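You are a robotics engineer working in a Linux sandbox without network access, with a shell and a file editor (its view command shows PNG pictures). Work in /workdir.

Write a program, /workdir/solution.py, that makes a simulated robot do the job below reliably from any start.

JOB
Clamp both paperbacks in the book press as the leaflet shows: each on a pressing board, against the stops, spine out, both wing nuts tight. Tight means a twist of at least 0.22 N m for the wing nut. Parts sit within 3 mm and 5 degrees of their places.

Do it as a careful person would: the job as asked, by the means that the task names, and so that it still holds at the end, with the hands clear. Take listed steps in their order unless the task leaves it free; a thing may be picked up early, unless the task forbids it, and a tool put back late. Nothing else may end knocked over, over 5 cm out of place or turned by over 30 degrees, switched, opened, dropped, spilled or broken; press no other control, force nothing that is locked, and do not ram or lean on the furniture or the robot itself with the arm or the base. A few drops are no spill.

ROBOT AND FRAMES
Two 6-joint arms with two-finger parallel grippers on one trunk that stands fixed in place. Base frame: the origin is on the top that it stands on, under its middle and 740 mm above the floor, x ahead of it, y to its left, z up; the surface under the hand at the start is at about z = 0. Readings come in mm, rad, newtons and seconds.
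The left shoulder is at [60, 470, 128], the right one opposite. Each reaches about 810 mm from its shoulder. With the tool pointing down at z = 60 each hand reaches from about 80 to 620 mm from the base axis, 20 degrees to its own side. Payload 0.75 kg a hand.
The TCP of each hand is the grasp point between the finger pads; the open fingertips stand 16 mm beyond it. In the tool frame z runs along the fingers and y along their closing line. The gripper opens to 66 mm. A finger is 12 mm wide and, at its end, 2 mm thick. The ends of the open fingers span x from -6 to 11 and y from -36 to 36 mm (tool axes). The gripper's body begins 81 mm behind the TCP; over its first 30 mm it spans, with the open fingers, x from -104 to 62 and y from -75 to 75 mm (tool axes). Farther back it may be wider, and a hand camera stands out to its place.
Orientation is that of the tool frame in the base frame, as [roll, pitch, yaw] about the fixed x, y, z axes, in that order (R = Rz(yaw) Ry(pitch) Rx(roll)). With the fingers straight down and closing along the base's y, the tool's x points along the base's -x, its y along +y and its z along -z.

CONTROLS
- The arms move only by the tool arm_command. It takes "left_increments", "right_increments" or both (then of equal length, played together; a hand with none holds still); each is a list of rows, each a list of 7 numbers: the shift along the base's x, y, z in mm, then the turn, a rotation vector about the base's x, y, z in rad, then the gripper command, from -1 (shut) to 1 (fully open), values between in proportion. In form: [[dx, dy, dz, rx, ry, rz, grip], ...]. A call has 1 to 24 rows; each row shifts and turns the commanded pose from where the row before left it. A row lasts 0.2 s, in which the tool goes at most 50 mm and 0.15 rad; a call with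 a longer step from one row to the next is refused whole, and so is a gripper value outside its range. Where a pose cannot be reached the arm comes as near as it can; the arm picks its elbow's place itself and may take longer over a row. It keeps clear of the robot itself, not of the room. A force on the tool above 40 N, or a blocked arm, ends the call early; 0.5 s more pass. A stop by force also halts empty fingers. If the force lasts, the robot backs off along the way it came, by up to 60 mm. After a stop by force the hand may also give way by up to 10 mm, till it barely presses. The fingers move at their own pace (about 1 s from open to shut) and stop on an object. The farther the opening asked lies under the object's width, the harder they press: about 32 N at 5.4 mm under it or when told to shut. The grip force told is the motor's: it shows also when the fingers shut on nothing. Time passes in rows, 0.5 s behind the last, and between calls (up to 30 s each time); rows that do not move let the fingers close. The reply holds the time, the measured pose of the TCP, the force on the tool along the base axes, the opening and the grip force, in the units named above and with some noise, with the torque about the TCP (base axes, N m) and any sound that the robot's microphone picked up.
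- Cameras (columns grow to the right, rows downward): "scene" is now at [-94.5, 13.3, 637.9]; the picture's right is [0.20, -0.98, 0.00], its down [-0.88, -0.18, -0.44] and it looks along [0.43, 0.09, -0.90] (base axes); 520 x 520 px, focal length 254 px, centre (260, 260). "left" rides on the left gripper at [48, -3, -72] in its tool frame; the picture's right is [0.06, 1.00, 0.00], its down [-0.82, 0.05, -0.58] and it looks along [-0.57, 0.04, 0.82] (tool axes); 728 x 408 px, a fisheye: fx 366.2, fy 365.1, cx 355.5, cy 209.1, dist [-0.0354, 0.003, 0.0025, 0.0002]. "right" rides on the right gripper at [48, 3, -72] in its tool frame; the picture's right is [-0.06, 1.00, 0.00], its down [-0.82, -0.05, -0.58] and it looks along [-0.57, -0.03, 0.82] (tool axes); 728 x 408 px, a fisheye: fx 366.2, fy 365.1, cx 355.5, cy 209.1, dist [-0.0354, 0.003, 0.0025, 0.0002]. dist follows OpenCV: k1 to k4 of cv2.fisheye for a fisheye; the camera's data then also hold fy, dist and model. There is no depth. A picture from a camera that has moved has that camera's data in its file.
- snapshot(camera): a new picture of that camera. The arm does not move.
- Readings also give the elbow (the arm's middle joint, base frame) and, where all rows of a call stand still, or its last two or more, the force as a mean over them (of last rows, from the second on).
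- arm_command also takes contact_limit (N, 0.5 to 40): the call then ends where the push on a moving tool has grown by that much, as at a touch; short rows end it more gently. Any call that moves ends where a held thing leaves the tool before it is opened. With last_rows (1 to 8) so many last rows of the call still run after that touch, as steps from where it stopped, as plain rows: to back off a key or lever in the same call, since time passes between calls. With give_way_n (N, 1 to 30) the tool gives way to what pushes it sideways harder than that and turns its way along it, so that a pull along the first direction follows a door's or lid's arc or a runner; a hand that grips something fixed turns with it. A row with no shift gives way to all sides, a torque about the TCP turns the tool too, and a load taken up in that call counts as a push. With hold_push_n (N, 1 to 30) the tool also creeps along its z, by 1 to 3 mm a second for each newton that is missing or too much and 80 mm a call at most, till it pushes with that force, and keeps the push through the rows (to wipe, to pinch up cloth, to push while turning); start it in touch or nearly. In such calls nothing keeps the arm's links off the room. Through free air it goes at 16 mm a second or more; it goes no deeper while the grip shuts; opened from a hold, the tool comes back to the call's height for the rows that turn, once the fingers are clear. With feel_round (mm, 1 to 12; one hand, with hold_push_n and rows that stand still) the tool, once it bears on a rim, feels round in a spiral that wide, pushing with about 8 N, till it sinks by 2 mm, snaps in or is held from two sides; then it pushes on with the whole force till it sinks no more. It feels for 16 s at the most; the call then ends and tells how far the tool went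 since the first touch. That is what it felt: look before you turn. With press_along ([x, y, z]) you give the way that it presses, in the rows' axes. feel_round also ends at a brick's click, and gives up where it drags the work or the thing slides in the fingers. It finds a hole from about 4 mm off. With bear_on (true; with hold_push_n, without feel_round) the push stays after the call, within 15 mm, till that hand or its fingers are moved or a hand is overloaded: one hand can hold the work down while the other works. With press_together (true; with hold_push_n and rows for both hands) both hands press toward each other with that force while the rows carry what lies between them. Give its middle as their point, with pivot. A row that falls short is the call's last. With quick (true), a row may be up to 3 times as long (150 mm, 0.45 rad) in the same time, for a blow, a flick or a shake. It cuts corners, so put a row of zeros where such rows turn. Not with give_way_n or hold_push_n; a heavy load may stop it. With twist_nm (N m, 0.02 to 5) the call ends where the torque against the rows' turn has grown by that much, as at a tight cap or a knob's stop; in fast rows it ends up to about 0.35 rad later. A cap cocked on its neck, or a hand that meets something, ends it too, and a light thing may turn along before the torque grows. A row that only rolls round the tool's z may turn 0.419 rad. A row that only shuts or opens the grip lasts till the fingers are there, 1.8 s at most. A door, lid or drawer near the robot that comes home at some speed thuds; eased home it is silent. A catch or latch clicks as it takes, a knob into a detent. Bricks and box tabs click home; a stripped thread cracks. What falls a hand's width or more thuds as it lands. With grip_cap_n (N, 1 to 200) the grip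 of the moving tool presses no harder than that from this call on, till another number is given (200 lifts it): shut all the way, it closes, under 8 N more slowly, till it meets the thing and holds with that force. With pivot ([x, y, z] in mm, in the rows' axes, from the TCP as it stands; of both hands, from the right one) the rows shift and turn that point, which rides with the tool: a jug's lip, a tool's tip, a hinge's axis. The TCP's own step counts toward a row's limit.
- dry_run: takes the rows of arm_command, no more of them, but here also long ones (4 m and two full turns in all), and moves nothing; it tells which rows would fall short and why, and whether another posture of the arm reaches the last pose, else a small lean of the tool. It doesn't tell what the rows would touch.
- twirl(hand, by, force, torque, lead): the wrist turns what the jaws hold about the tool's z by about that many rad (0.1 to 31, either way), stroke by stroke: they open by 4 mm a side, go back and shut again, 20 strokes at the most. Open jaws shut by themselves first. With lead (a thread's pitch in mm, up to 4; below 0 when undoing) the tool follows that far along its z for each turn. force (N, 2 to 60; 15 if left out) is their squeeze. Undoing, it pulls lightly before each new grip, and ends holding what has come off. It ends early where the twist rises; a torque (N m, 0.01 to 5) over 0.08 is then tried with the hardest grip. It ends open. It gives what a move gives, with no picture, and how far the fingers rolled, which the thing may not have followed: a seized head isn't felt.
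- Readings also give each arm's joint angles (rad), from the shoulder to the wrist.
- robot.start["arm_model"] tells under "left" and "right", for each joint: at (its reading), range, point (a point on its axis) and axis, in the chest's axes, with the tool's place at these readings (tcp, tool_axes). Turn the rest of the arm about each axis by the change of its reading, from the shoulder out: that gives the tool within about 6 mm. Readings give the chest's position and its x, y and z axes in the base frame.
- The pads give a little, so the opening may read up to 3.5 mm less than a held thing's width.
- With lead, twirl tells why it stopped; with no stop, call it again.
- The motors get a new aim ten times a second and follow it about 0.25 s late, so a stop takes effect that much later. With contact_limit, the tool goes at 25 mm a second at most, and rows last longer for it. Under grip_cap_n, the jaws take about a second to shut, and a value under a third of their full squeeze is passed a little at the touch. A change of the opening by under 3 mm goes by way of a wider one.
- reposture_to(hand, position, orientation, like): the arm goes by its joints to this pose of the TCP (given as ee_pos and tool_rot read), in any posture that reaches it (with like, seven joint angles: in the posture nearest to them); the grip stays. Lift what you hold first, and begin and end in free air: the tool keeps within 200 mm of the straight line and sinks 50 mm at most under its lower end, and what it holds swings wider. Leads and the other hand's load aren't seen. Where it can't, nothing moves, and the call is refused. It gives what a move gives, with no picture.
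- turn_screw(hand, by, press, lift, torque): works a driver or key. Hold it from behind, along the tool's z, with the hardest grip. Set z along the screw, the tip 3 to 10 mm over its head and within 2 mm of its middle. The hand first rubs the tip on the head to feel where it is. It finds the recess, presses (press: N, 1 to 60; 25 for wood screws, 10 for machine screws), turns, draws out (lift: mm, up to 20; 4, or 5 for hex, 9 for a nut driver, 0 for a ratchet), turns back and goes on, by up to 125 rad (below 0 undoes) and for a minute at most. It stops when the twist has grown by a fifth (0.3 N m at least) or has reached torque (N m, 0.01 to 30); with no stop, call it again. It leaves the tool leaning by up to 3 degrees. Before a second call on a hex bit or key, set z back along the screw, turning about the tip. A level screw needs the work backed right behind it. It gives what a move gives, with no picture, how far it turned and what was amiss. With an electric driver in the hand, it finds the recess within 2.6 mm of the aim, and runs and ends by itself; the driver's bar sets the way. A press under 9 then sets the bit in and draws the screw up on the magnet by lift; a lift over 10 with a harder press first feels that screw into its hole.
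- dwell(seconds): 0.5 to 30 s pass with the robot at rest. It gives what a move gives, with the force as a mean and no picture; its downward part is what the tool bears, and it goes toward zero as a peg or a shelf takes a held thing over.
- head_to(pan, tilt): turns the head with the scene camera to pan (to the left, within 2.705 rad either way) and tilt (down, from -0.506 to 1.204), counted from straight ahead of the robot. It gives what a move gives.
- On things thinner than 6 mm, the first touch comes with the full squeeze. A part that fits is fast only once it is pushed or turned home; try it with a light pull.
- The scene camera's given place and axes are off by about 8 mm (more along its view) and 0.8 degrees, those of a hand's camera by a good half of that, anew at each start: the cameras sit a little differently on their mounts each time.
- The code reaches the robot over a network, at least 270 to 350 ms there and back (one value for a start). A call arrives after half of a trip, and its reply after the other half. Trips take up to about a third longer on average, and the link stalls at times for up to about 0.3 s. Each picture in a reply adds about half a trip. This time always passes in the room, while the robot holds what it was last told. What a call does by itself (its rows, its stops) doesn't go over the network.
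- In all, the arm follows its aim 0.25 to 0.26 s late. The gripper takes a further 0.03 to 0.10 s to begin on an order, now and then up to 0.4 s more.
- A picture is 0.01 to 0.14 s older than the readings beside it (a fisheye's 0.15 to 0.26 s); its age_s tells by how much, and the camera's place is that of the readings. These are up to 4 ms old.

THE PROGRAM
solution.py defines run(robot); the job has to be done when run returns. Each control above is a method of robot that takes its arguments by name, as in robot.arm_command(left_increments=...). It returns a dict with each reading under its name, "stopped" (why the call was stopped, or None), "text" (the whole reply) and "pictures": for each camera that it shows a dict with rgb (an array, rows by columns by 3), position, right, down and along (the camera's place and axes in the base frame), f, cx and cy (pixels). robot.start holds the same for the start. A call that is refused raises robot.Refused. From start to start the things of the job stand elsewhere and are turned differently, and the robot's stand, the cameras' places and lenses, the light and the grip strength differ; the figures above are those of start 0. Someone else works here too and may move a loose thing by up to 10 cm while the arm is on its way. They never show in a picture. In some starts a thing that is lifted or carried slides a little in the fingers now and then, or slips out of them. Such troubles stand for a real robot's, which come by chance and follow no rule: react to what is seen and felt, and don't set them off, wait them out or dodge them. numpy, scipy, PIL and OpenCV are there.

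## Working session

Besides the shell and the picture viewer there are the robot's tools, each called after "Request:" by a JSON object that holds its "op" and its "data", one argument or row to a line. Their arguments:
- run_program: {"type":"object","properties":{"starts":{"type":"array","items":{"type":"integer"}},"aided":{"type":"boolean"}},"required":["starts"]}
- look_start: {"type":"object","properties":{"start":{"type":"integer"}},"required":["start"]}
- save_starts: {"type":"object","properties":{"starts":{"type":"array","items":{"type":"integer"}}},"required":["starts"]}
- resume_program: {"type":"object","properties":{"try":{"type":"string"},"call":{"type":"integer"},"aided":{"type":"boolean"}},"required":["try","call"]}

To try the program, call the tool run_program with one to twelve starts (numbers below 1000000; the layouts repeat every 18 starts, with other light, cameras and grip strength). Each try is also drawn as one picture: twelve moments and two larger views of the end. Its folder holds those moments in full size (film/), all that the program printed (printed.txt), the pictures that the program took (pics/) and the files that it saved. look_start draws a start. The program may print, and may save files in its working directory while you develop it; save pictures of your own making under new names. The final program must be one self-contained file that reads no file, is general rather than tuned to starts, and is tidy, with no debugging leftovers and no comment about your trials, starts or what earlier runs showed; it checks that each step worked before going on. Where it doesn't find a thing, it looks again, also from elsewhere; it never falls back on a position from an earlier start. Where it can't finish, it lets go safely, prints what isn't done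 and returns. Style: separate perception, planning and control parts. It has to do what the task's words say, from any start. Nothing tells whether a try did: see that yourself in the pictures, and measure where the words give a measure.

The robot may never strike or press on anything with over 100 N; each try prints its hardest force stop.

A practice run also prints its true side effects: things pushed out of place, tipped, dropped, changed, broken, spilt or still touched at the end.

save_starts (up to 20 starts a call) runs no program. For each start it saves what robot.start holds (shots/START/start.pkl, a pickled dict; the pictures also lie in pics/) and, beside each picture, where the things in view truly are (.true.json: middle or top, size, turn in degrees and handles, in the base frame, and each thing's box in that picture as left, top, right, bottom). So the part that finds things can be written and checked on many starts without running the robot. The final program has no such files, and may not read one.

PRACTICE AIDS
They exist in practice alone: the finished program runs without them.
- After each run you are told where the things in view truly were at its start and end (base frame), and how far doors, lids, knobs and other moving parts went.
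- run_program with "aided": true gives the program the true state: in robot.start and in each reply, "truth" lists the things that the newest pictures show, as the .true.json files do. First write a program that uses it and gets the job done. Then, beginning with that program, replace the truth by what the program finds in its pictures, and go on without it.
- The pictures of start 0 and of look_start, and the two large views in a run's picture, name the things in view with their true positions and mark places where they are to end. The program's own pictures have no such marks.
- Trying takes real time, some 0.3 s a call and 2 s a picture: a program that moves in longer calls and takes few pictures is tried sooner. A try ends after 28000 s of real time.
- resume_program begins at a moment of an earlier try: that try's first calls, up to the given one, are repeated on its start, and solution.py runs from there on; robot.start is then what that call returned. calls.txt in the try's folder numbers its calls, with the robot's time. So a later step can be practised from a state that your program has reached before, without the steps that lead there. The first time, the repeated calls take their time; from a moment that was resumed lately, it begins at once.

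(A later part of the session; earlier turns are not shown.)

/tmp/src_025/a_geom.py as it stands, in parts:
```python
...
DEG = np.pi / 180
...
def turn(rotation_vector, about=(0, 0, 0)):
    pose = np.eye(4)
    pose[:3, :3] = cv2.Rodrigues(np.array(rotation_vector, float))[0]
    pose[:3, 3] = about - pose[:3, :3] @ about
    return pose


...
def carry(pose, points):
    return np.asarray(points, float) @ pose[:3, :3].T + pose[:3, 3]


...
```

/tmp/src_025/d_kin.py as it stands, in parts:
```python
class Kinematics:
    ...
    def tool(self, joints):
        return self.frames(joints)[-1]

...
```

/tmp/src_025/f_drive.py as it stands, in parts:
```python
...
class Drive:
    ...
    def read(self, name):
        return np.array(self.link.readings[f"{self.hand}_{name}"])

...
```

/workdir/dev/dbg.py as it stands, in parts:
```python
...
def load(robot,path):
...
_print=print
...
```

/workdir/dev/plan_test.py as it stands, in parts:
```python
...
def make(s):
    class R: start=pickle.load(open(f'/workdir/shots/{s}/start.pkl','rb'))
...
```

Request:
{"op": "run_program", "data": {
  "starts": [40,41,53,43,46,51,42,44,47,50,49,36]
}}

```text
start 40: the program ran to its end; ended at 1918 s after 830 calls; force stops 0; side effects: none; picture: runs/027_start40/film.png
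truly, at the start (base frame, mm): press base middle [237.0, 135.0, 67.0], turned 177.0 degrees; pressing board middle [288.0, 472.0, 27.0], turned -108.0 degrees; green paperback middle [409.0, -79.0, 61.0], turned -91.0 degrees; pressing board middle [400.0, 436.0, 27.0], turned -108.0 degrees; pink paperback middle [408.0, -134.0, 61.0], turned -91.0 degrees; press platen middle [265.0, -162.0, 43.0], turned -91.0 degrees; wing nut middle [340.0, -220.0, 20.0], turned 61.0 degrees; wing nut middle [620.0, -202.0, 12.0], turned 177.0 degrees; press parts holder middle [353.0, -163.0, 15.0], turned -91.0 degrees; book press leaflet middle [615.0, 144.0, 133.0], turned -90.0 degrees
truly, at the end (base frame, mm): press base middle [237.0, 135.0, 67.0], turned 177.0 degrees; pressing board middle [236.0, 135.0, 83.0], turned 177.0 degrees; green paperback middle [237.0, 141.0, 69.0], turned -174.0 degrees; pressing board middle [236.0, 136.0, 54.0], turned 177.0 degrees; pink paperback middle [237.0, 142.0, 96.0], turned 171.0 degrees; press platen middle [237.0, 135.0, 126.0], turned 177.0 degrees; wing nut middle [147.0, 141.0, 133.0], turned -131.0 degrees; wing nut middle [327.0, 130.0, 133.0], turned -22.0 degrees; board rest middle [344.0, 454.0, 11.0], turned -108.0 degrees
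Both paperbacks are clamped.

start 41: the program ran to its end; ended at 1881 s after 828 calls; force stops 3, the hardest at 40 N; side effects: none; picture: runs/027_start41/film.png
truly, at the start (base frame, mm): press base middle [365.0, 19.0, 67.0], turned -169.0 degrees; pressing board middle [268.0, 424.0, 27.0], turned -116.0 degrees; green paperback middle [410.0, -135.0, 61.0], turned -90.0 degrees; pressing board middle [373.0, 372.0, 27.0], turned -116.0 degrees; pink paperback middle [410.0, -190.0, 61.0], turned -90.0 degrees; press platen middle [267.0, -220.0, 43.0], turned -90.0 degrees; wing nut middle [370.0, -323.0, 20.0], turned 33.0 degrees; wing nut middle [547.0, -304.0, 12.0], turned -75.0 degrees; book press leaflet middle [614.0, 57.0, 133.0], turned -90.0 degrees; press parts holder middle [355.0, -220.0, 15.0], turned -90.0 degrees; board rest middle [320.0, 398.0, 11.0], turned -116.0 degrees
truly, at the end (base frame, mm): press base middle [365.0, 19.0, 67.0], turned -169.0 degrees; pressing board middle [366.0, 19.0, 83.0], turned 11.0 degrees; green paperback middle [362.0, 24.0, 69.0], turned -173.0 degrees; pressing board middle [365.0, 20.0, 54.0], turned 11.0 degrees; pink paperback middle [365.0, 25.0, 96.0], turned 153.0 degrees; press platen middle [364.0, 18.0, 126.0], turned -169.0 degrees; wing nut middle [277.0, 3.0, 133.0], turned 105.0 degrees; wing nut middle [453.0, 36.0, 133.0], turned 171.0 degrees; board rest middle [320.0, 398.0, 11.0], turned -116.0 degrees; press parts holder middle [355.0, -220.0, 15.0], turned -90.0 degrees
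Trouble: the right hand was stopped in row 7 (right hand): the force on the tool passed its limit at 40 N (the readings are from after the stop); the commanded pose is now the measured one.
Trouble: the right hand was stopped in row 8 (right hand): the force on the tool passed its limit at 40 N (the readings are from after the stop); the commanded pose is now the measured one.
Trouble: the right hand was stopped in row 7 (right hand): the force on the tool passed its limit at 40 N (the readings are from after the stop); the commanded pose is now the measured one.
Both paperbacks are clamped.

start 53: the program ran to its end; ended at 618 s after 249 calls; force stops 0; side effects: none; picture: runs/027_start53/film.png
truly, at the start (base frame, mm): press base middle [361.0, 16.0, 67.0], turned -10.0 degrees; pressing board middle [277.0, 266.0, 27.0], turned -57.0 degrees; green paperback middle [410.0, -135.0, 61.0], turned -90.0 degrees; pressing board middle [376.0, 330.0, 27.0], turned -57.0 degrees; pink paperback middle [410.0, -190.0, 61.0], turned -90.0 degrees; press platen middle [267.0, -220.0, 43.0], turned -90.0 degrees; wing nut middle [370.0, -280.0, 20.0], turned -90.0 degrees; wing nut middle [484.0, -269.0, 20.0], turned -136.0 degrees; press parts holder middle [355.0, -220.0, 15.0], turned -90.0 degrees; book press leaflet middle [621.0, 43.0, 133.0], turned -88.0 degrees; board rest middle [326.0, 298.0, 11.0], turned -57.0 degrees
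truly, at the end (base frame, mm): press base middle [361.0, 16.0, 67.0], turned -10.0 degrees; pressing board middle [362.0, 16.0, 55.0], turned -10.0 degrees; green paperback middle [361.0, 11.0, 69.0], turned -96.0 degrees; pressing board middle [362.0, 17.0, 83.0], turned 170.0 degrees; pink paperback middle [364.0, 10.0, 96.0], turned -117.0 degrees; press platen middle [267.0, -220.0, 43.0], turned -90.0 degrees; wing nut middle [370.0, -280.0, 20.0], turned -90.0 degrees; wing nut middle [484.0, -269.0, 20.0], turned -136.0 degrees; board rest middle [326.0, 298.0, 11.0], turned -57.0 degrees; press parts holder middle [355.0, -220.0, 15.0], turned -90.0 degrees; book pocket packet middle [660.0, -505.0, 85.0], turned -88.0 degrees
Trouble: no hand reaches the end of the pink paperback.
Trouble: no hand reaches the end of the pink paperback.
Trouble: no hand reaches the end of the pink paperback.
Trouble: no hand reaches the end of the pink paperback.
Not done: put in the pink paperback, put on the platen, screw on the first wing nut, screw on the second wing nut, tighten the wing nuts.

start 43: the program ran to its end; ended at 1002 s after 403 calls; force stops 0; side effects: none; picture: runs/027_start43/film.png
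truly, at the start (base frame, mm): press base middle [238.0, 77.0, 67.0], turned -21.0 degrees; pressing board middle [277.0, 488.0, 27.0], turned -127.0 degrees; green paperback middle [410.0, -85.0, 61.0], turned -90.0 degrees; pressing board middle [371.0, 416.0, 27.0], turned -127.0 degrees; pink paperback middle [410.0, -140.0, 61.0], turned -90.0 degrees; press platen middle [267.0, -170.0, 43.0], turned -90.0 degrees; wing nut middle [373.0, -268.0, 20.0], turned 86.0 degrees; wing nut middle [418.0, -261.0, 20.0], turned -51.0 degrees; press parts holder middle [355.0, -170.0, 15.0], turned -90.0 degrees; book press leaflet middle [600.0, 180.0, 133.0], turned -89.0 degrees
truly, at the end (base frame, mm): press base middle [238.0, 77.0, 67.0], turned -21.0 degrees; pressing board middle [239.0, 77.0, 55.0], turned -21.0 degrees; green paperback middle [235.0, 72.0, 69.0], turned -17.0 degrees; pressing board middle [239.0, 77.0, 83.0], turned -21.0 degrees; pink paperback middle [237.0, 72.0, 96.0], turned -12.0 degrees; press platen middle [237.0, 77.0, 126.0], turned -21.0 degrees; wing nut middle [322.0, 45.0, 135.0], turned 8.0 degrees; wing nut middle [378.0, -174.0, 20.0], turned -26.0 degrees; board rest middle [324.0, 452.0, 11.0], turned -127.0 degrees
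Trouble: no hand can bring the wing nut to its place.
Trouble: no hand can bring the wing nut to its place.
Trouble: no hand can bring the wing nut to its place.
Trouble: no hand can bring the wing nut to its place.
Not done: screw on the second wing nut, tighten the wing nuts.

start 46: the program ran to its end; ended at 719 s after 321 calls; force stops 0; side effects: none; picture: runs/027_start46/film.png
truly, at the start (base frame, mm): press base middle [249.0, 82.0, 67.0], turned 0.0 degrees; pressing board middle [240.0, 328.0, 27.0], turned -98.0 degrees; green paperback middle [410.0, -85.0, 61.0], turned -90.0 degrees; pressing board middle [357.0, 312.0, 27.0], turned -98.0 degrees; pink paperback middle [410.0, -140.0, 61.0], turned -90.0 degrees; press platen middle [267.0, -170.0, 43.0], turned -90.0 degrees; wing nut middle [344.0, -260.0, 20.0], turned -113.0 degrees; wing nut middle [484.0, -271.0, 20.0], turned 144.0 degrees; press parts holder middle [355.0, -170.0, 15.0], turned -90.0 degrees; board rest middle [298.0, 320.0, 11.0], turned -98.0 degrees; book press leaflet middle [580.0, 232.0, 133.0], turned -83.0 degrees
truly, at the end (base frame, mm): press base middle [249.0, 82.0, 67.0], turned 0.0 degrees; pressing board middle [249.0, 82.0, 83.0], turned 0.0 degrees; green paperback middle [250.0, 76.0, 69.0], turned -94.0 degrees; pressing board middle [250.0, 82.0, 55.0], turned 180.0 degrees; pink paperback middle [248.0, 77.0, 96.0], turned -94.0 degrees; press platen middle [40.0, 180.0, 21.0], turned -150.0 degrees; wing nut middle [344.0, -260.0, 20.0], turned -113.0 degrees; wing nut middle [484.0, -271.0, 20.0], turned 144.0 degrees; board rest middle [298.0, 320.0, 11.0], turned -98.0 degrees
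Trouble: the left hand has no free way.
Trouble: the left hand has no free way.
Trouble: the left hand has no free way.
Trouble: the left hand has no free way.
Not done: put on the platen, screw on the first wing nut, screw on the second wing nut, tighten the wing nuts.

start 51: the program ran to its end; ended at 1536 s after 693 calls; force stops 0; side effects: none; picture: runs/027_start51/film.png
truly, at the start (base frame, mm): press base middle [229.0, 105.0, 67.0], turned 28.0 degrees; pressing board middle [277.0, 432.0, 27.0], turned -76.0 degrees; green paperback middle [410.0, -85.0, 61.0], turned -90.0 degrees; pressing board middle [392.0, 461.0, 27.0], turned -76.0 degrees; pink paperback middle [410.0, -140.0, 61.0], turned -90.0 degrees; press platen middle [267.0, -170.0, 43.0], turned -90.0 degrees; wing nut middle [355.0, -204.0, 20.0], turned 68.0 degrees; wing nut middle [477.0, -198.0, 20.0], turned 35.0 degrees; press parts holder middle [355.0, -170.0, 15.0], turned -90.0 degrees; book press leaflet middle [612.0, 133.0, 133.0], turned -90.0 degrees; chalk packet middle [680.0, -335.0, 70.0], turned -93.0 degrees
truly, at the end (base frame, mm): press base middle [229.0, 105.0, 67.0], turned 28.0 degrees; pressing board middle [229.0, 105.0, 83.0], turned -152.0 degrees; green paperback middle [233.0, 101.0, 69.0], turned 2.0 degrees; pressing board middle [229.0, 107.0, 54.0], turned 28.0 degrees; pink paperback middle [230.0, 100.0, 96.0], turned -31.0 degrees; press platen middle [229.0, 107.0, 126.0], turned -152.0 degrees; wing nut middle [149.0, 64.0, 133.0], turned -92.0 degrees; wing nut middle [309.0, 147.0, 133.0], turned -25.0 degrees; board rest middle [334.0, 447.0, 11.0], turned -76.0 degrees
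Both paperbacks are clamped.

start 42: the program ran to its end; ended at 1773 s after 778 calls; force stops 0; side effects: none; picture: runs/027_start42/film.png
truly, at the start (base frame, mm): press base middle [236.0, 24.0, 67.0], turned -110.0 degrees; pressing board middle [252.0, 336.0, 27.0], turned -91.0 degrees; green paperback middle [409.0, -184.0, 61.0], turned -90.0 degrees; pressing board middle [370.0, 334.0, 27.0], turned -91.0 degrees; pink paperback middle [408.0, -239.0, 61.0], turned -90.0 degrees; press platen middle [265.0, -269.0, 43.0], turned -90.0 degrees; wing nut middle [368.0, -329.0, 20.0], turned -90.0 degrees; wing nut middle [431.0, -313.0, 20.0], turned 0.0 degrees; book press leaflet middle [553.0, 101.0, 133.0], turned -88.0 degrees; press parts holder middle [353.0, -269.0, 15.0], turned -90.0 degrees; board rest middle [311.0, 335.0, 11.0], turned -91.0 degrees; chalk packet middle [680.0, -435.0, 70.0], turned -93.0 degrees; book pocket packet middle [660.0, -555.0, 85.0], turned -88.0 degrees; eraser packet middle [680.0, -435.0, 42.0], turned -88.0 degrees; carbon paper packet middle [660.0, -555.0, 51.0], turned -91.0 degrees
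truly, at the end (base frame, mm): press base middle [236.0, 24.0, 67.0], turned -110.0 degrees; pressing board middle [235.0, 25.0, 83.0], turned -110.0 degrees; green paperback middle [230.0, 24.0, 69.0], turned 14.0 degrees; pressing board middle [236.0, 23.0, 54.0], turned -110.0 degrees; pink paperback middle [231.0, 27.0, 96.0], turned 48.0 degrees; press platen middle [236.0, 23.0, 126.0], turned -110.0 degrees; wing nut middle [267.0, 109.0, 133.0], turned -118.0 degrees; wing nut middle [205.0, -60.0, 133.0], turned 83.0 degrees; board rest middle [311.0, 335.0, 11.0], turned -91.0 degrees; press parts holder middle [353.0, -269.0, 15.0], turned -90.0 degrees
Both paperbacks are clamped.

start 44: the program ran to its end; ended at 1917 s after 853 calls; force stops 0; side effects: none; picture: runs/027_start44/film.png
truly, at the start (base frame, mm): press base middle [352.0, 106.0, 67.0], turned 136.0 degrees; pressing board middle [260.0, 453.0, 27.0], turned -101.0 degrees; green paperback middle [410.0, -85.0, 61.0], turned -90.0 degrees; pressing board middle [376.0, 429.0, 27.0], turned -101.0 degrees; pink paperback middle [410.0, -140.0, 61.0], turned -90.0 degrees; press platen middle [267.0, -170.0, 43.0], turned -90.0 degrees; wing nut middle [356.0, -257.0, 20.0], turned 19.0 degrees; wing nut middle [474.0, -252.0, 20.0], turned -36.0 degrees; press parts holder middle [355.0, -170.0, 15.0], turned -90.0 degrees; book press leaflet middle [627.0, 114.0, 133.0], turned -91.0 degrees; board rest middle [318.0, 441.0, 11.0], turned -101.0 degrees; chalk packet middle [680.0, -335.0, 70.0], turned -93.0 degrees
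truly, at the end (base frame, mm): press base middle [352.0, 106.0, 67.0], turned 136.0 degrees; pressing board middle [353.0, 106.0, 54.0], turned -43.0 degrees; green paperback middle [358.0, 109.0, 69.0], turned 164.0 degrees; pressing board middle [352.0, 107.0, 83.0], turned -43.0 degrees; pink paperback middle [355.0, 111.0, 96.0], turned 143.0 degrees; press platen middle [352.0, 107.0, 126.0], turned -44.0 degrees; wing nut middle [417.0, 44.0, 133.0], turned -48.0 degrees; wing nut middle [287.0, 168.0, 133.0], turned 87.0 degrees; board rest middle [318.0, 441.0, 11.0], turned -101.0 degrees
Both paperbacks are clamped.

start 47: the program ran to its end; ended at 2575 s after 873 calls; force stops 0; side effects: none; picture: runs/027_start47/film.png
truly, at the start (base frame, mm): press base middle [319.0, 94.0, 67.0], turned 175.0 degrees; pressing board middle [290.0, 391.0, 27.0], turned -68.0 degrees; green paperback middle [406.0, -69.0, 61.0], turned -90.0 degrees; pressing board middle [399.0, 436.0, 27.0], turned -68.0 degrees; pink paperback middle [406.0, -124.0, 61.0], turned -90.0 degrees; press platen middle [407.0, -304.0, 26.0], turned -180.0 degrees; wing nut middle [342.0, -204.0, 20.0], turned 10.0 degrees; wing nut middle [521.0, -218.0, 7.0], turned -104.0 degrees; press parts holder middle [351.0, -154.0, 15.0], turned -90.0 degrees; book press leaflet middle [616.0, 159.0, 133.0], turned -92.0 degrees; chalk packet middle [680.0, -335.0, 70.0], turned -93.0 degrees; board rest middle [344.0, 414.0, 11.0], turned -68.0 degrees
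truly, at the end (base frame, mm): press base middle [319.0, 94.0, 67.0], turned 175.0 degrees; pressing board middle [318.0, 94.0, 83.0], turned 175.0 degrees; green paperback middle [321.0, 99.0, 69.0], turned 89.0 degrees; pressing board middle [320.0, 94.0, 55.0], turned 175.0 degrees; pink paperback middle [322.0, 99.0, 96.0], turned 148.0 degrees; press platen middle [320.0, 95.0, 126.0], turned 175.0 degrees; wing nut middle [229.0, 102.0, 134.0], turned -8.0 degrees; wing nut middle [47.0, -167.0, 8.0], turned -25.0 degrees; board rest middle [344.0, 414.0, 11.0], turned -68.0 degrees
Trouble: no hand can bring the wing nut to its place.
Trouble: the wing nut isn't to be seen.
Trouble: the left hand was stopped in row 9 (left hand): the held thing left the tool; the commanded pose is now the measured one.
Trouble: the wing nut isn't to be seen.
Not done: screw on the second wing nut, tighten the wing nuts.

start 50: the program ran to its end; ended at 1803 s after 797 calls; force stops 0; side effects: none; picture: runs/027_start50/film.png
truly, at the start (base frame, mm): press base middle [194.0, 126.0, 67.0], turned -172.0 degrees; pressing board middle [220.0, 398.0, 27.0], turned -89.0 degrees; green paperback middle [354.0, -82.0, 61.0], turned -92.0 degrees; pressing board middle [338.0, 399.0, 27.0], turned -89.0 degrees; pink paperback middle [352.0, -137.0, 61.0], turned -92.0 degrees; press platen middle [208.0, -161.0, 43.0], turned -92.0 degrees; wing nut middle [309.0, -225.0, 20.0], turned -92.0 degrees; wing nut middle [418.0, -200.0, 20.0], turned -93.0 degrees; press parts holder middle [296.0, -164.0, 15.0], turned -92.0 degrees; book press leaflet middle [534.0, 194.0, 133.0], turned -85.0 degrees; chalk packet middle [630.0, -335.0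, 70.0], turned -93.0 degrees; eraser packet middle [630.0, -335.0, 42.0], turned -88.0 degrees; board rest middle [279.0, 398.0, 11.0], turned -89.0 degrees; staple packet middle [630.0, -335.0, 14.0], turned -91.0 degrees; book pocket packet middle [610.0, -455.0, 85.0], turned -88.0 degrees
truly, at the end (base frame, mm): press base middle [194.0, 126.0, 67.0], turned -172.0 degrees; pressing board middle [195.0, 126.0, 83.0], turned 8.0 degrees; green paperback middle [194.0, 132.0, 69.0], turned 27.0 degrees; pressing board middle [194.0, 126.0, 54.0], turned -172.0 degrees; pink paperback middle [194.0, 132.0, 96.0], turned 45.0 degrees; press platen middle [195.0, 126.0, 126.0], turned 8.0 degrees; wing nut middle [105.0, 114.0, 133.0], turned 61.0 degrees; wing nut middle [283.0, 139.0, 133.0], turned -27.0 degrees; board rest middle [279.0, 398.0, 11.0], turned -89.0 degrees; book pocket packet middle [610.0, -455.0, 85.0], turned -88.0 degrees; carbon paper packet middle [610.0, -455.0, 51.0], turned -91.0 degrees; drawing pin packet middle [630.0, 575.0, 70.0], turned -91.0 degrees
Both paperbacks are clamped.

start 49: the program ran to its end; ended at 1050 s after 446 calls; force stops 0; side effects: press platen is still touched; picture: runs/027_start49/film.png
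truly, at the start (base frame, mm): press base middle [262.0, 148.0, 67.0], turned 37.0 degrees; pressing board middle [302.0, 459.0, 27.0], turned -103.0 degrees; green paperback middle [410.0, -85.0, 61.0], turned -90.0 degrees; pressing board middle [417.0, 432.0, 27.0], turned -103.0 degrees; pink paperback middle [410.0, -140.0, 61.0], turned -90.0 degrees; press platen middle [267.0, -170.0, 43.0], turned -90.0 degrees; wing nut middle [369.0, -201.0, 20.0], turned -105.0 degrees; wing nut middle [519.0, -219.0, 7.0], turned 66.0 degrees; press parts holder middle [355.0, -170.0, 15.0], turned -90.0 degrees; book press leaflet middle [629.0, 164.0, 133.0], turned -89.0 degrees; board rest middle [359.0, 445.0, 11.0], turned -103.0 degrees; chalk packet middle [680.0, -335.0, 70.0], turned -93.0 degrees
truly, at the end (base frame, mm): press base middle [262.0, 148.0, 67.0], turned 37.0 degrees; pressing board middle [263.0, 149.0, 83.0], turned 38.0 degrees; green paperback middle [266.0, 144.0, 69.0], turned -52.0 degrees; pressing board middle [262.0, 149.0, 55.0], turned -143.0 degrees; pink paperback middle [266.0, 145.0, 96.0], turned -52.0 degrees; press platen middle [227.0, 496.0, 86.0], turned -171.0 degrees; wing nut middle [369.0, -201.0, 20.0], turned -105.0 degrees; wing nut middle [519.0, -219.0, 7.0], turned 66.0 degrees; board rest middle [359.0, 445.0, 11.0], turned -103.0 degrees
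Trouble: the platen doesn't go on the studs.
Trouble: no hand can bring the platen to its place.
Trouble: no hand can bring the platen to its place.
Trouble: no hand can bring the platen to its place.
Not done: put on the platen, screw on the first wing nut, screw on the second wing nut, tighten the wing nuts.

start 36: the program ran to its end; ended at 1715 s after 765 calls; force stops 0; side effects: none; picture: runs/027_start36/film.png
truly, at the start (base frame, mm): press base middle [178.0, 136.0, 67.0], turned -178.0 degrees; pressing board middle [237.0, 388.0, 27.0], turned -94.0 degrees; green paperback middle [348.0, -121.0, 61.0], turned -93.0 degrees; pressing board middle [355.0, 379.0, 27.0], turned -94.0 degrees; pink paperback middle [345.0, -176.0, 61.0], turned -93.0 degrees; press platen middle [201.0, -199.0, 43.0], turned -93.0 degrees; wing nut middle [300.0, -273.0, 20.0], turned 11.0 degrees; wing nut middle [396.0, -305.0, 20.0], turned -133.0 degrees; press parts holder middle [289.0, -204.0, 15.0], turned -93.0 degrees; book press leaflet middle [556.0, -6.0, 133.0], turned -93.0 degrees; chalk packet middle [630.0, -385.0, 70.0], turned -93.0 degrees; eraser packet middle [630.0, -385.0, 42.0], turned -88.0 degrees; staple packet middle [630.0, -385.0, 14.0], turned -91.0 degrees; book pocket packet middle [610.0, -505.0, 85.0], turned -88.0 degrees; board rest middle [296.0, 384.0, 11.0], turned -94.0 degrees; carbon paper packet middle [610.0, -505.0, 51.0], turned -91.0 degrees
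truly, at the end (base frame, mm): press base middle [178.0, 137.0, 67.0], turned -178.0 degrees; pressing board middle [177.0, 136.0, 54.0], turned -178.0 degrees; green paperback middle [179.0, 142.0, 69.0], turned 177.0 degrees; pressing board middle [177.0, 136.0, 83.0], turned -178.0 degrees; pink paperback middle [176.0, 142.0, 96.0], turned 175.0 degrees; press platen middle [179.0, 136.0, 126.0], turned -178.0 degrees; wing nut middle [88.0, 134.0, 133.0], turned -3.0 degrees; wing nut middle [268.0, 140.0, 133.0], turned 148.0 degrees; board rest middle [296.0, 384.0, 11.0], turned -94.0 degrees; book pocket packet middle [610.0, -505.0, 85.0], turned -88.0 degrees; drawing pin packet middle [630.0, 525.0, 70.0], turned -91.0 degrees; price tag packet middle [610.0, 645.0, 85.0], turned -86.0 degrees; press parts holder middle [289.0, -204.0, 15.0], turned -93.0 degrees; carbon paper packet middle [610.0, -505.0, 51.0], turned -91.0 degrees; paper clip packet middle [630.0, 525.0, 42.0], turned -86.0 degrees; index card packet middle [610.0, 645.0, 51.0], turned -93.0 degrees
Both paperbacks are clamped.
```

```bash
cd /workdir && for d in runs/027_start*; do echo "== ${d#runs/027_} $(grep -E "PUSH" $d/log.txt | sed -e 's/\[ *[0-9]*\] //' -e 's/True//' -e 's/  */ /g' -e 's/PUSHED/->/' -e 's/PUSH/|/' | tr '\n' ' ')"; done | cut -c1-420
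```

```text
== start36 | 0 [ -1.7 -13. -1.5] -> 0 [-1.8 -1.2 0.1] | 0 [ 3.5 -15.6 -2. ] -> 0 [ 1.7 -1.2 -0.1] 
== start40 | 0 [ -1.4 -21.1 -1.2] -> 0 [-2. -1.9 0.8] | -1.0 [-2. -1.9 0.8] -> -1.0 [ 0.3 -0.5 -0. ] | 0 [ -2.5 -20.8 -2. ] -> 0 [-2.9 -1.4 0.8] | -1.0 [-2.9 -1.4 0.8] -> -1.0 [ 0.7 -0.7 0.1] 
== start41 | 0 [ 0.6 -19.1 -0.9] -> 0 [ 1.7 -1.2 -0.1] | 0 [ -2.7 -18.2 -0.5] -> 0 [-3. -0.7 0.3] | -1.0 [-3. -0.7 0.3] -> -1.0 [-0.3 -0.6 0.1] 
== start42 | 0 [ 0.7 -23. 0.5] -> 0 [ 1.6 -1.4 -0.2] | 0 [ 3.3 -22. 1.2] -> 0 [ 2.6 -1.4 -0.1] | 1.0 [ 2.6 -1.4 -0.1] -> 1.0 [-1.1 -0.7 -0.2] 
== start43 | 0 [ -0.4 -18. -1.5] -> 0 [-0.1 -0.2 0.2] | 0 [ 0.4 -15.7 -0.2] -> 0 [ 0.8 -1.1 0.2] 
== start44 | 0 [ -1.5 -22.9 -0.8] -> 0 [-2.7 -1.6 0.2] | -1.0 [-2.7 -1.6 0.2] -> -1.0 False [-2.7 -1.6 0.2] | 0 [ 2. -22.3 -0.7] -> 0 [ 0.8 -1.5 0.1] 
== start46 | 0 [ 4.1 -18. 0.1] -> 0 [ 5.2 -0.6 0.1] | 1.0 [ 5.2 -0.6 0.1] -> 1.0 [ 2.5 -0.6 0.3] | 1.0 [ 2.5 -0.6 0.3] -> 1.0 [ 2.3 -0.5 0.2] | 1.0 [ 2.3 -0.5 0.2] -> 1.0 [ 1.9 -0.3 0. ] | 1.0 [ 1.9 -0.3 0. ] -> 1.0 [ 1.5 -0.3 0.2] | 0 [ -1.7 -22. 1.1] -> 0 [-1.1 -0.6 -0.1] 
== start47 | 0 [ -3.3 -21.1 -1.1] -> 0 [-4. -0.6 0.4] | -1.0 [-4. -0.6 0.4] -> -1.0 [-1.7 -0.4 0.3] | 0 [ -3. -21.8 -0.8] -> 0 [-3.6 -1. 0.3] | -1.0 [-3.6 -1. 0.3] -> -1.0 [-1.8 -0.3 0.2] 
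== start49 | 0 [ -0.4 -23.6 0.7] -> 0 [ 1.2 -1.4 -0.3] | 0 [ 2.2 -22.6 1.6] -> 0 [ 2.5 0.6 -0.8] | 1.0 [ 2.5 0.6 -0.8] -> 1.0 [ 1.8 -1. -0.6] | 0 [ 1.8 -1. -0.6] -> 0 [ 2.4 0.7 -0.3] | 1.0 [ 2.4 0.7 -0.3] -> 1.0 [ 0.3 -0.5 -0. ] | 0 [ 0.3 -0.5 -0. ] -> 0 [ 1. 0. -0.2] 
== start50 | 0 [ -2.3 -19.8 -1.2] -> 0 [-2.6 -1. -0.3] | -1.0 [-2.6 -1. -0.3] -> -1.0 [ 0.3 -0.6 0.4] | 0 [ 1.1 -19.9 -1.2] -> 0 [-0.9 -0.5 -0. ] 
== start51 | 0 [ 2. -16.8 0.5] -> 0 [ 2.8 -1.4 -0. ] | 1.0 [ 2.8 -1.4 -0. ] -> 1.0 [ 1.3 -0.6 -0.6] | 0 [ -2.2 -18.8 1.5] -> 0 [-1.6 -0.6 0. ] 
== start53 | 0 [ 0.7 -25.8 2. ] -> 0 [ 1.6 -1.4 0. ] | 0 [ 3.7 -22. 0.3] -> 0 [ 4. -0.7 -0. ] | 1.0 [ 4. -0.7 -0. ] -> 1.0 False [ 4. -0.7 -0. ] | 0 [ 4.1 -0.5 -0. ] -> 0 [ 4.1 -0.6 -0. ] | 1.0 [ 4.1 -0.6 -0. ] -> 1.0 False [ 4.1 -0.6 -0. ] | 0 [ 4.1 -0.4 -0. ] -> 0 [ 4. -1.1 0.1] | 1.0 [ 4. -1.1 0.1] -> 1.0 False [ 4. -1.1 0.1] | 0 [ 4.1 -0.7 0.1] -> 0 [ 4. -1. 0.] | 1.0 [ 4. -1. 0.] -> 1.0 False [ 4. -1. 0.] 
```

```bash
cd /workdir && grep -nE "STEP|PLAN|PRINT|STOPPED|SOUND|CLEAR|EXAMINE" runs/027_start41/log.txt | cut -c1-170 | head -70
```

```text
1:[  0] STEP 0 calibrate t 0.0 cpu 1
15:[ 28] STEP 1 fit_plate t 91.6 cpu 25
17:[ 28] PLAN pressing board places 0 0.0s ('left', 'grasp', [2], 'final', array([ 365. ,   20.4,   56. ,    0.1,   -0. , -168.9]))
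63:[ 69] STEP 2 seat_book t 186.1 cpu 37
65:[ 69] PLAN green paperback places 0 0.0s None
73:[ 72] PLAN green paperback places 1312 0.4s ('right', 'grasp', [3], 'via', array([130. ,   0. ,  52.5, -80.9, -46.7,  46.7]))
82:[ 94] PLAN green paperback places 0 0.0s ('left', 'grasp', [10], 'final', array([ 363.8,   35.4,   98.4,   -5.1,   53.7, -160.5]))
120:[139] STEP 3 fit_plate t 347.7 cpu 56
122:[139] PLAN pressing board places 0 0.0s ('left', 'grasp', [0], 'final', array([367.3,  21.4,  84.9,  -0. ,  -0.2,  11.2]))
194:[181] STEP 4 seat_book t 451.2 cpu 73
196:[181] PLAN pink paperback places 0 0.0s None
202:[184] PLAN pink paperback places 1320 0.3s ('right', 'grasp', [3], 'via', array([130. ,   0. ,  52.5, -80.9, -46.7,  46.7]))
211:[204] PLAN pink paperback places 0 0.0s ('left', 'grasp', [10], 'final', array([ 364.6,   36.2,  126.3,   -4.9,   53.7, -160.6]))
275:[255] STEP 5 fit_plate t 621.1 cpu 92
277:[255] PLAN platen places 0 0.0s ('right', 'grasp', [13], 'final', array([367.1,  21.8, 111. ,   0. ,  -0.2,  11.1]))
339:[293] STEP 6 screw_on t 713.0 cpu 104
341:[297] EXAMINE [('wing ', [374, -323, 21], 34, np.float64(1.0))]
342:[297] PLAN wing nut places 0 0.1s ('right', 'grasp', [3], 'final', array([278.4,   4. , 127.7,  -0.3,  -0.1, 146. ]))
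455:[392] STEP 7 screw_on t 959.0 cpu 134
461:[401] EXAMINE [('wing ', [278, 4, 134], -2, np.float64(1.0)), ('wing ', [552, -303, 10], 105, np.float64(1.0))]
462:[401] PLAN wing nut places 0 0.0s ('right', 'grasp', [31], 'final', array([455.2,  38.6, 128.4,  -0.1,  -0.3,  41.1]))
467:[407] STOPPED arm_command stopped in row 7 (right hand): the force on the tool passed its limit at 40 N (the readings are from after the stop); the commanded pose is 
468:[407] PRINT Trouble: the right hand was stopped in row 7 (right hand): the force on the tool passed its limit at 40 N (the readings are from after the stop); the comm
469:[407] CLEAR left at [265.6 498.  305.9]  F [ 1.8 -0.4  2. ] T [-0.07  0.32 -0.01] gap 23.6 0.1
470:[408] CLEAR right at [ 568.2 -337.    65.9]  F [0.5 0.9 0.7] T [-0.65 -0.45 -0.16] gap 33.8 0.1
471:[411] PLAN wing nut places 0 0.1s ('right', 'grasp', [31], 'final', array([454.7,  37.9, 128.5,  -0.1,  -0.2,  41. ]))
476:[417] STOPPED arm_command stopped in row 8 (right hand): the force on the tool passed its limit at 40 N (the readings are from after the stop); the commanded pose is 
477:[417] PRINT Trouble: the right hand was stopped in row 8 (right hand): the force on the tool passed its limit at 40 N (the readings are from after the stop); the comm
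478:[417] CLEAR left at [265.8 498.5 306.5]  F [-0.5  2.4 -1.4] T [-0.04 -0.18 -0.04] gap 23.6 0.0
479:[418] CLEAR right at [ 568.3 -338.5   65.3]  F [2.4 0.  2.4] T [-0.6  -0.2  -0.06] gap 33.8 0.0
480:[421] PLAN wing nut places 0 0.0s None
484:[425] PLAN wing nut places 4364 2.1s ('right', 'grasp', [31], 'final', array([454.8,  38. , 128.5,  -0.1,  -0.2,  41. ]))
489:[430] STOPPED arm_command stopped in row 7 (right hand): the force on the tool passed its limit at 40 N (the readings are from after the stop); the commanded pose is 
490:[430] PRINT Trouble: the right hand was stopped in row 7 (right hand): the force on the tool passed its limit at 40 N (the readings are from after the stop); the comm
491:[430] CLEAR left at [265.7 498.3 307.1]  F [-0.5 -0.8 -0.7] T [-0.04 -0.04 -0.03] gap 23.6 0.1
492:[431] CLEAR right at [ 566.9 -338.3   65.7]  F [-4.  -0.7  1.4] T [-0.68 -0.49 -0.23] gap 33.8 0.1
493:[434] PLAN wing nut places 0 0.0s None
497:[438] PLAN wing nut places 4366 2.9s ('right', 'grasp', [0], 'via', array([130.,  30.,   0.,   0.,   0.,  30.]))
509:[459] PLAN wing nut places 0 0.1s ('left', 'grasp', [2], 'final', array([454.7,  37.8, 128.4,  -0.1,  -0.2,  41. ]))
617:[554] STEP 8 tighten t 1370.0 cpu 195
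678:[685] STOPPED arm_command stopped in row 3 (left hand): the held thing left the tool; the commanded pose is now the measured one
719:[769] STOPPED arm_command stopped in row 3 (left hand): the held thing left the tool; the commanded pose is now the measured one
740:[811] STOPPED arm_command stopped in row 3 (left hand): the held thing left the tool; the commanded pose is now the measured one
752:[827] STEP 9 park t 1875.7 cpu 235
754:[828] PRINT Both paperbacks are clamped.
```

```bash
cd /workdir && for s in 53 47 46 40; do echo == $s; grep -E "PUSH|INSPECT (green|pink)" runs/027_start$s/log.txt | cut -c1-120 | head -14; done; cat > /tmp/d.py <<'EOF'
exec(open('/workdir/dev/plan_test.py').read())
import sys
d=sys.argv[1];lo,hi=int(sys.argv[2]),int(sys.argv[3]);yaw=float(sys.argv[4])*DEG
f=open(f'/workdir/runs/{d}/drive.pkl','rb');R=turn(-yaw*Z)
j,_=make(0)
while True:
    try: r=pickle.load(f)
    except EOFError: break
    if lo<=r['n']<=hi:
        arm=j.world.drives[r['hand']].arm
        tip=lambda q:carry(R@arm.tool(q),16*Z)
        _print(r['n'],r['hand'],'went',tip(r['q'])-tip(r['q0']),'goal',tip(r['goal'])-tip(r['q0']),'F',R[:3,:3]@r['F'],r['touching'])
EOF
```

```text
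== 53
[101] INSPECT green paperback True [  0.7 -31.3  69.3  -0.    0.3   2. ]
[101] PUSH 0 [  0.7 -25.8   2. ]
[103] INSPECT green paperback True [  1.  -31.4  68.6   0.3   0.2   2. ]
[109] INSPECT green paperback True [ 1.6 -6.9 68.7  0.4  0.4  0. ]
[109] PUSHED 0 True [ 1.6 -1.4  0. ]
[184] INSPECT pink paperback True [  3.7 -27.5  96.9   0.2   0.3   0.3]
[184] PUSH 0 [  3.7 -22.    0.3]
[186] INSPECT pink paperback True [  3.8 -27.7  96.7   0.2   0.3   0.4]
[192] INSPECT pink paperback True [ 4.  -6.2 96.4  0.2  0.1 -0. ]
[192] PUSHED 0 True [ 4.  -0.7 -0. ]
[192] PUSH 1.0 [ 4.  -0.7 -0. ]
[192] PUSHED 1.0 False [ 4.  -0.7 -0. ]
[200] INSPECT pink paperback True [ 4.1 -6.  96.4  0.1  0.2 -0. ]
[200] PUSH 0 [ 4.1 -0.5 -0. ]
== 47
[130] INSPECT green paperback True [ -3.3 -26.6  69.8   0.4   0.1  -1.1]
[130] PUSH 0 [ -3.3 -21.1  -1.1]
[132] INSPECT green paperback True [ -4.2 -26.9  69.6   0.5   0.   -1.2]
[139] INSPECT green paperback True [-4.  -6.1 68.7  0.7  0.6  0.4]
[139] PUSHED 0 True [-4.  -0.6  0.4]
[139] PUSH -1.0 [-4.  -0.6  0.4]
[142] INSPECT green paperback True [-4.4 -5.9 68.8  0.6  0.4  0.2]
[152] INSPECT green paperback True [-1.7 -5.9 69.2  0.2  0.3  0.3]
[152] PUSHED -1.0 True [-1.7 -0.4  0.3]
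[252] INSPECT pink paperback True [ -3.  -27.3  97.1   0.2   0.2  -0.8]
[252] PUSH 0 [ -3.  -21.8  -0.8]
[254] INSPECT pink paperback True [ -3.5 -27.4  96.9   0.3   0.2  -0.7]
[260] INSPECT pink paperback True [-3.6 -6.5 97.   0.1  0.4  0.3]
[260] PUSHED 0 True [-3.6 -1.   0.3]
== 46
[108] INSPECT green paperback True [  4.1 -23.5  69.7   0.    0.2   0.1]
[108] PUSH 0 [  4.1 -18.    0.1]
[110] INSPECT green paperback True [  4.3 -24.   69.4   0.2   0.2   0.1]
[117] INSPECT green paperback True [ 5.2 -6.1 68.5  0.6  0.1  0.1]
[117] PUSHED 0 True [ 5.2 -0.6  0.1]
[117] PUSH 1.0 [ 5.2 -0.6  0.1]
[122] INSPECT green paperback True [ 4.7 -5.9 68.7  0.5 -0.3 -0.1]
[132] INSPECT green paperback True [ 2.5 -6.1 69.3  0.6 -0.   0.3]
[132] PUSHED 1.0 True [ 2.5 -0.6  0.3]
[132] PUSH 1.0 [ 2.5 -0.6  0.3]
[134] INSPECT green paperback True [ 2.8 -6.1 69.4  0.4 -0.2  0.3]
[144] INSPECT green paperback True [ 2.3 -6.  69.2  0.6 -0.2  0.2]
[144] PUSHED 1.0 True [ 2.3 -0.5  0.2]
[144] PUSH 1.0 [ 2.3 -0.5  0.2]
== 40
[139] INSPECT green paperback True [ -1.4 -26.6  69.    0.    0.1  -1.2]
[139] PUSH 0 [ -1.4 -21.1  -1.2]
[141] INSPECT green paperback True [ -1.6 -27.5  69.1   0.    0.   -1.3]
[149] INSPECT green paperback True [-2.  -7.4 69.4  0.3  0.5  0.8]
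[149] PUSHED 0 True [-2.  -1.9  0.8]
[149] PUSH -1.0 [-2.  -1.9  0.8]
[151] INSPECT green paperback True [-2.1 -6.6 69.1  0.1  0.3  0.6]
[161] INSPECT green paperback True [ 0.3 -6.  68.9  0.2  0.3 -0. ]
[161] PUSHED -1.0 True [ 0.3 -0.5 -0. ]
[267] INSPECT pink paperback True [ -2.5 -26.3  97.2   0.1  -0.   -2. ]
[267] PUSH 0 [ -2.5 -20.8  -2. ]
[269] INSPECT pink paperback True [ -2.7 -26.4  97.    0.2   0.1  -1.8]
[275] INSPECT pink paperback True [-2.9 -6.9 97.   0.3  0.5  0.8]
[275] PUSHED 0 True [-2.9 -1.4  0.8]
```

```bash
cd /workdir && python /tmp/d.py 027_start53 185 192 -10; echo; python /tmp/d.py 027_start47 132 152 175; echo; python /tmp/d.py 027_start46 110 144 0
```

```text
185 right went [ -8.1 -27.5  17. ] goal [ -8.8 -26.5  12.4] F [ -7.5 -12.1  -5.6] False
187 right went [  0.7  12.6 -77.4] goal [  1.1  11.5 -80.5] F [1.3 2.2 7.2] False
188 right went [ 0.3  3.8 -4.5] goal [ 0.4  4.6 -2.7] F [ -8.1 -12.9  -1.5] False
189 right went [-2.8 27.3  0.7] goal [-3.6 28.1  2.1] F [ -8.  -14.4  -2.5] True
190 right went [ 0.4  0.9 -2.4] goal [-0.8  3.7  1.5] F [ -8.2 -16.2  -2.1] True
191 right went [ -3.2 -21.2  69.9] goal [ -3.4 -21.2  78.8] F [ 1.1  2.  -8.9] False

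133 left went [ -1.3   8.4 -76.3] goal [ -0.4   8.2 -77.3] F [-2.  -0.4  6.6] False
134 left went [ 1.6  4.4 -2.6] goal [ 0.8  5.7 -1.2] F [10.8 -6.8 -1. ] False
135 left went [0.2 1.9 1.4] goal [-0.8  1.3  1.5] F [10.  -7.4 -1.2] False
136 left went [ 3.7 25.7  0.1] goal [ 3.3 26.2 -0. ] F [ 8.8 -9.2  0.9] True
137 left went [-0.2  0.4 -1.1] goal [-0.4  3.5 -0.1] F [  9.1 -11.6   1.9] True
138 left went [  1.9 -18.3  72.5] goal [  1.3 -19.4  76. ] F [-0.1  2.5 -9.1] False
141 left went [-106.9   73.5    5.1] goal [-106.5   74.6    3.4] F [ 16.6 -13.4  -5.4] False
144 left went [  9.3   1.  -75.9] goal [ 10.9  -1.  -77.2] F [-2.3  2.2  5.3] False
145 left went [ 7.5 -2.3 -9. ] goal [ 7.6 -1.8 -1. ] F [-19.3  15.7   2. ] False
146 left went [ 1.8 -0.2  3.4] goal [0.1 0.6 8.1] F [-18.8  15.1  -0.1] False
147 left went [-2.   1.2  6.2] goal [-1.7  0.8  4.7] F [-12.3   9.7  -2.5] False
148 left went [ 8.4 -1.5 -1.9] goal [ 9.4 -0.4 -1.5] F [-19.2  14.5   0.3] False
149 left went [1.9 1.  1. ] goal [2.  1.1 0.4] F [-20.1  14.7  -0.3] False
150 left went [-18.3   2.   80.9] goal [-21.9   0.5  74.6] F [ 19.4 -17.1  -8. ] False

111 right went [ -0.7  14.7 -66.4] goal [ -1.9  11.1 -76.5] F [3.  2.5 5.6] False
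112 right went [ -3.2   0.  -13.9] goal [ -1.1   2.4 -10.3] F [ -6.7 -13.7   0.4] False
113 right went [2.1 2.1 2.1] goal [2.1 2.3 3.6] F [ -7.5 -15.8  -2.1] False
114 right went [-3.1 21.2 -4.1] goal [-4.2 23.7  1.2] F [ -7.8 -18.3  -2. ] True
115 right went [1.4 2.3 3.3] goal [-1.   5.5  5.3] F [ -4.3 -14.1  -4.6] True
116 right went [ -2.3 -20.8  66. ] goal [ -1.6 -20.6  77.4] F [-1.7 -1.  -9.9] False
118 right went [  18.5 -499.   168.1] goal [  21.4 -498.1  159.7] F [11.1 -0.2  7.8] False
120 left went [  92.7 -429.8 -158.1] goal [  93.4 -432.  -152.6] F [-11.1  13.   -3. ] False
124 left went [ -9.6  -2.2 -69.7] goal [-10.3  -1.3 -69.5] F [ 3.1 -4.7  6.8] False
125 left went [-6.8  0.1 -4.4] goal [-6.5  0.6  0.2] F [ 12.5 -15.8   0.6] False
126 left went [0.7 0.7 1.3] goal [0.4 0.5 4.6] F [ 14.9 -18.4  -0.4] False
127 left went [-0.2  0.4  3.4] goal [-0.3 -0.2  3.3] F [ 14.5 -18.1   0.2] False
128 left went [-10.4  -0.5   0.9] goal [-9.4 -0.6 -0.1] F [ 15.3 -19.3   1.5] False
129 left went [-0.1  0.1 -0.6] goal [ 0.  -0.1 -1. ] F [ 4.7 -5.   3.5] False
130 left went [18.8  0.8 78.4] goal [21.9  0.2 74.7] F [-15.7  19.3  -8.1] False
133 left went [ 4.4 -0.6 -3.7] goal [ 4.  -0.2 -4.5] F [-8.5  9.3 -1.6] False
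136 left went [ -9.4  -1.1 -74.6] goal [-11.8  -0.6 -76.1] F [ 3.8 -4.4  5.5] False
137 left went [-7.7  0.5 -7.9] goal [-7.8  0.4 -1.1] F [ 15.3 -18.   -0.2] False
138 left went [-1.7  0.6  4.5] goal [-0.  -0.1  6.8] F [  9.2 -11.9  -3.3] False
139 left went [-0.2  0.2  1. ] goal [ 1.7 -0.7  2.3] F [ 2.7 -2.4 -7.6] False
140 left went [-4.9 -2.1  2.4] goal [-5.6 -1.   1.3] F [ 14.6 -17.5   0.6] False
141 left went [-1.8  1.  -0.4] goal [-1.6  1.1 -1.1] F [ 11.7 -14.4  -1.6] False
142 left went [19.8  1.7 80.2] goal [22.   0.5 74.4] F [-15.5  19.2  -8. ] False
```

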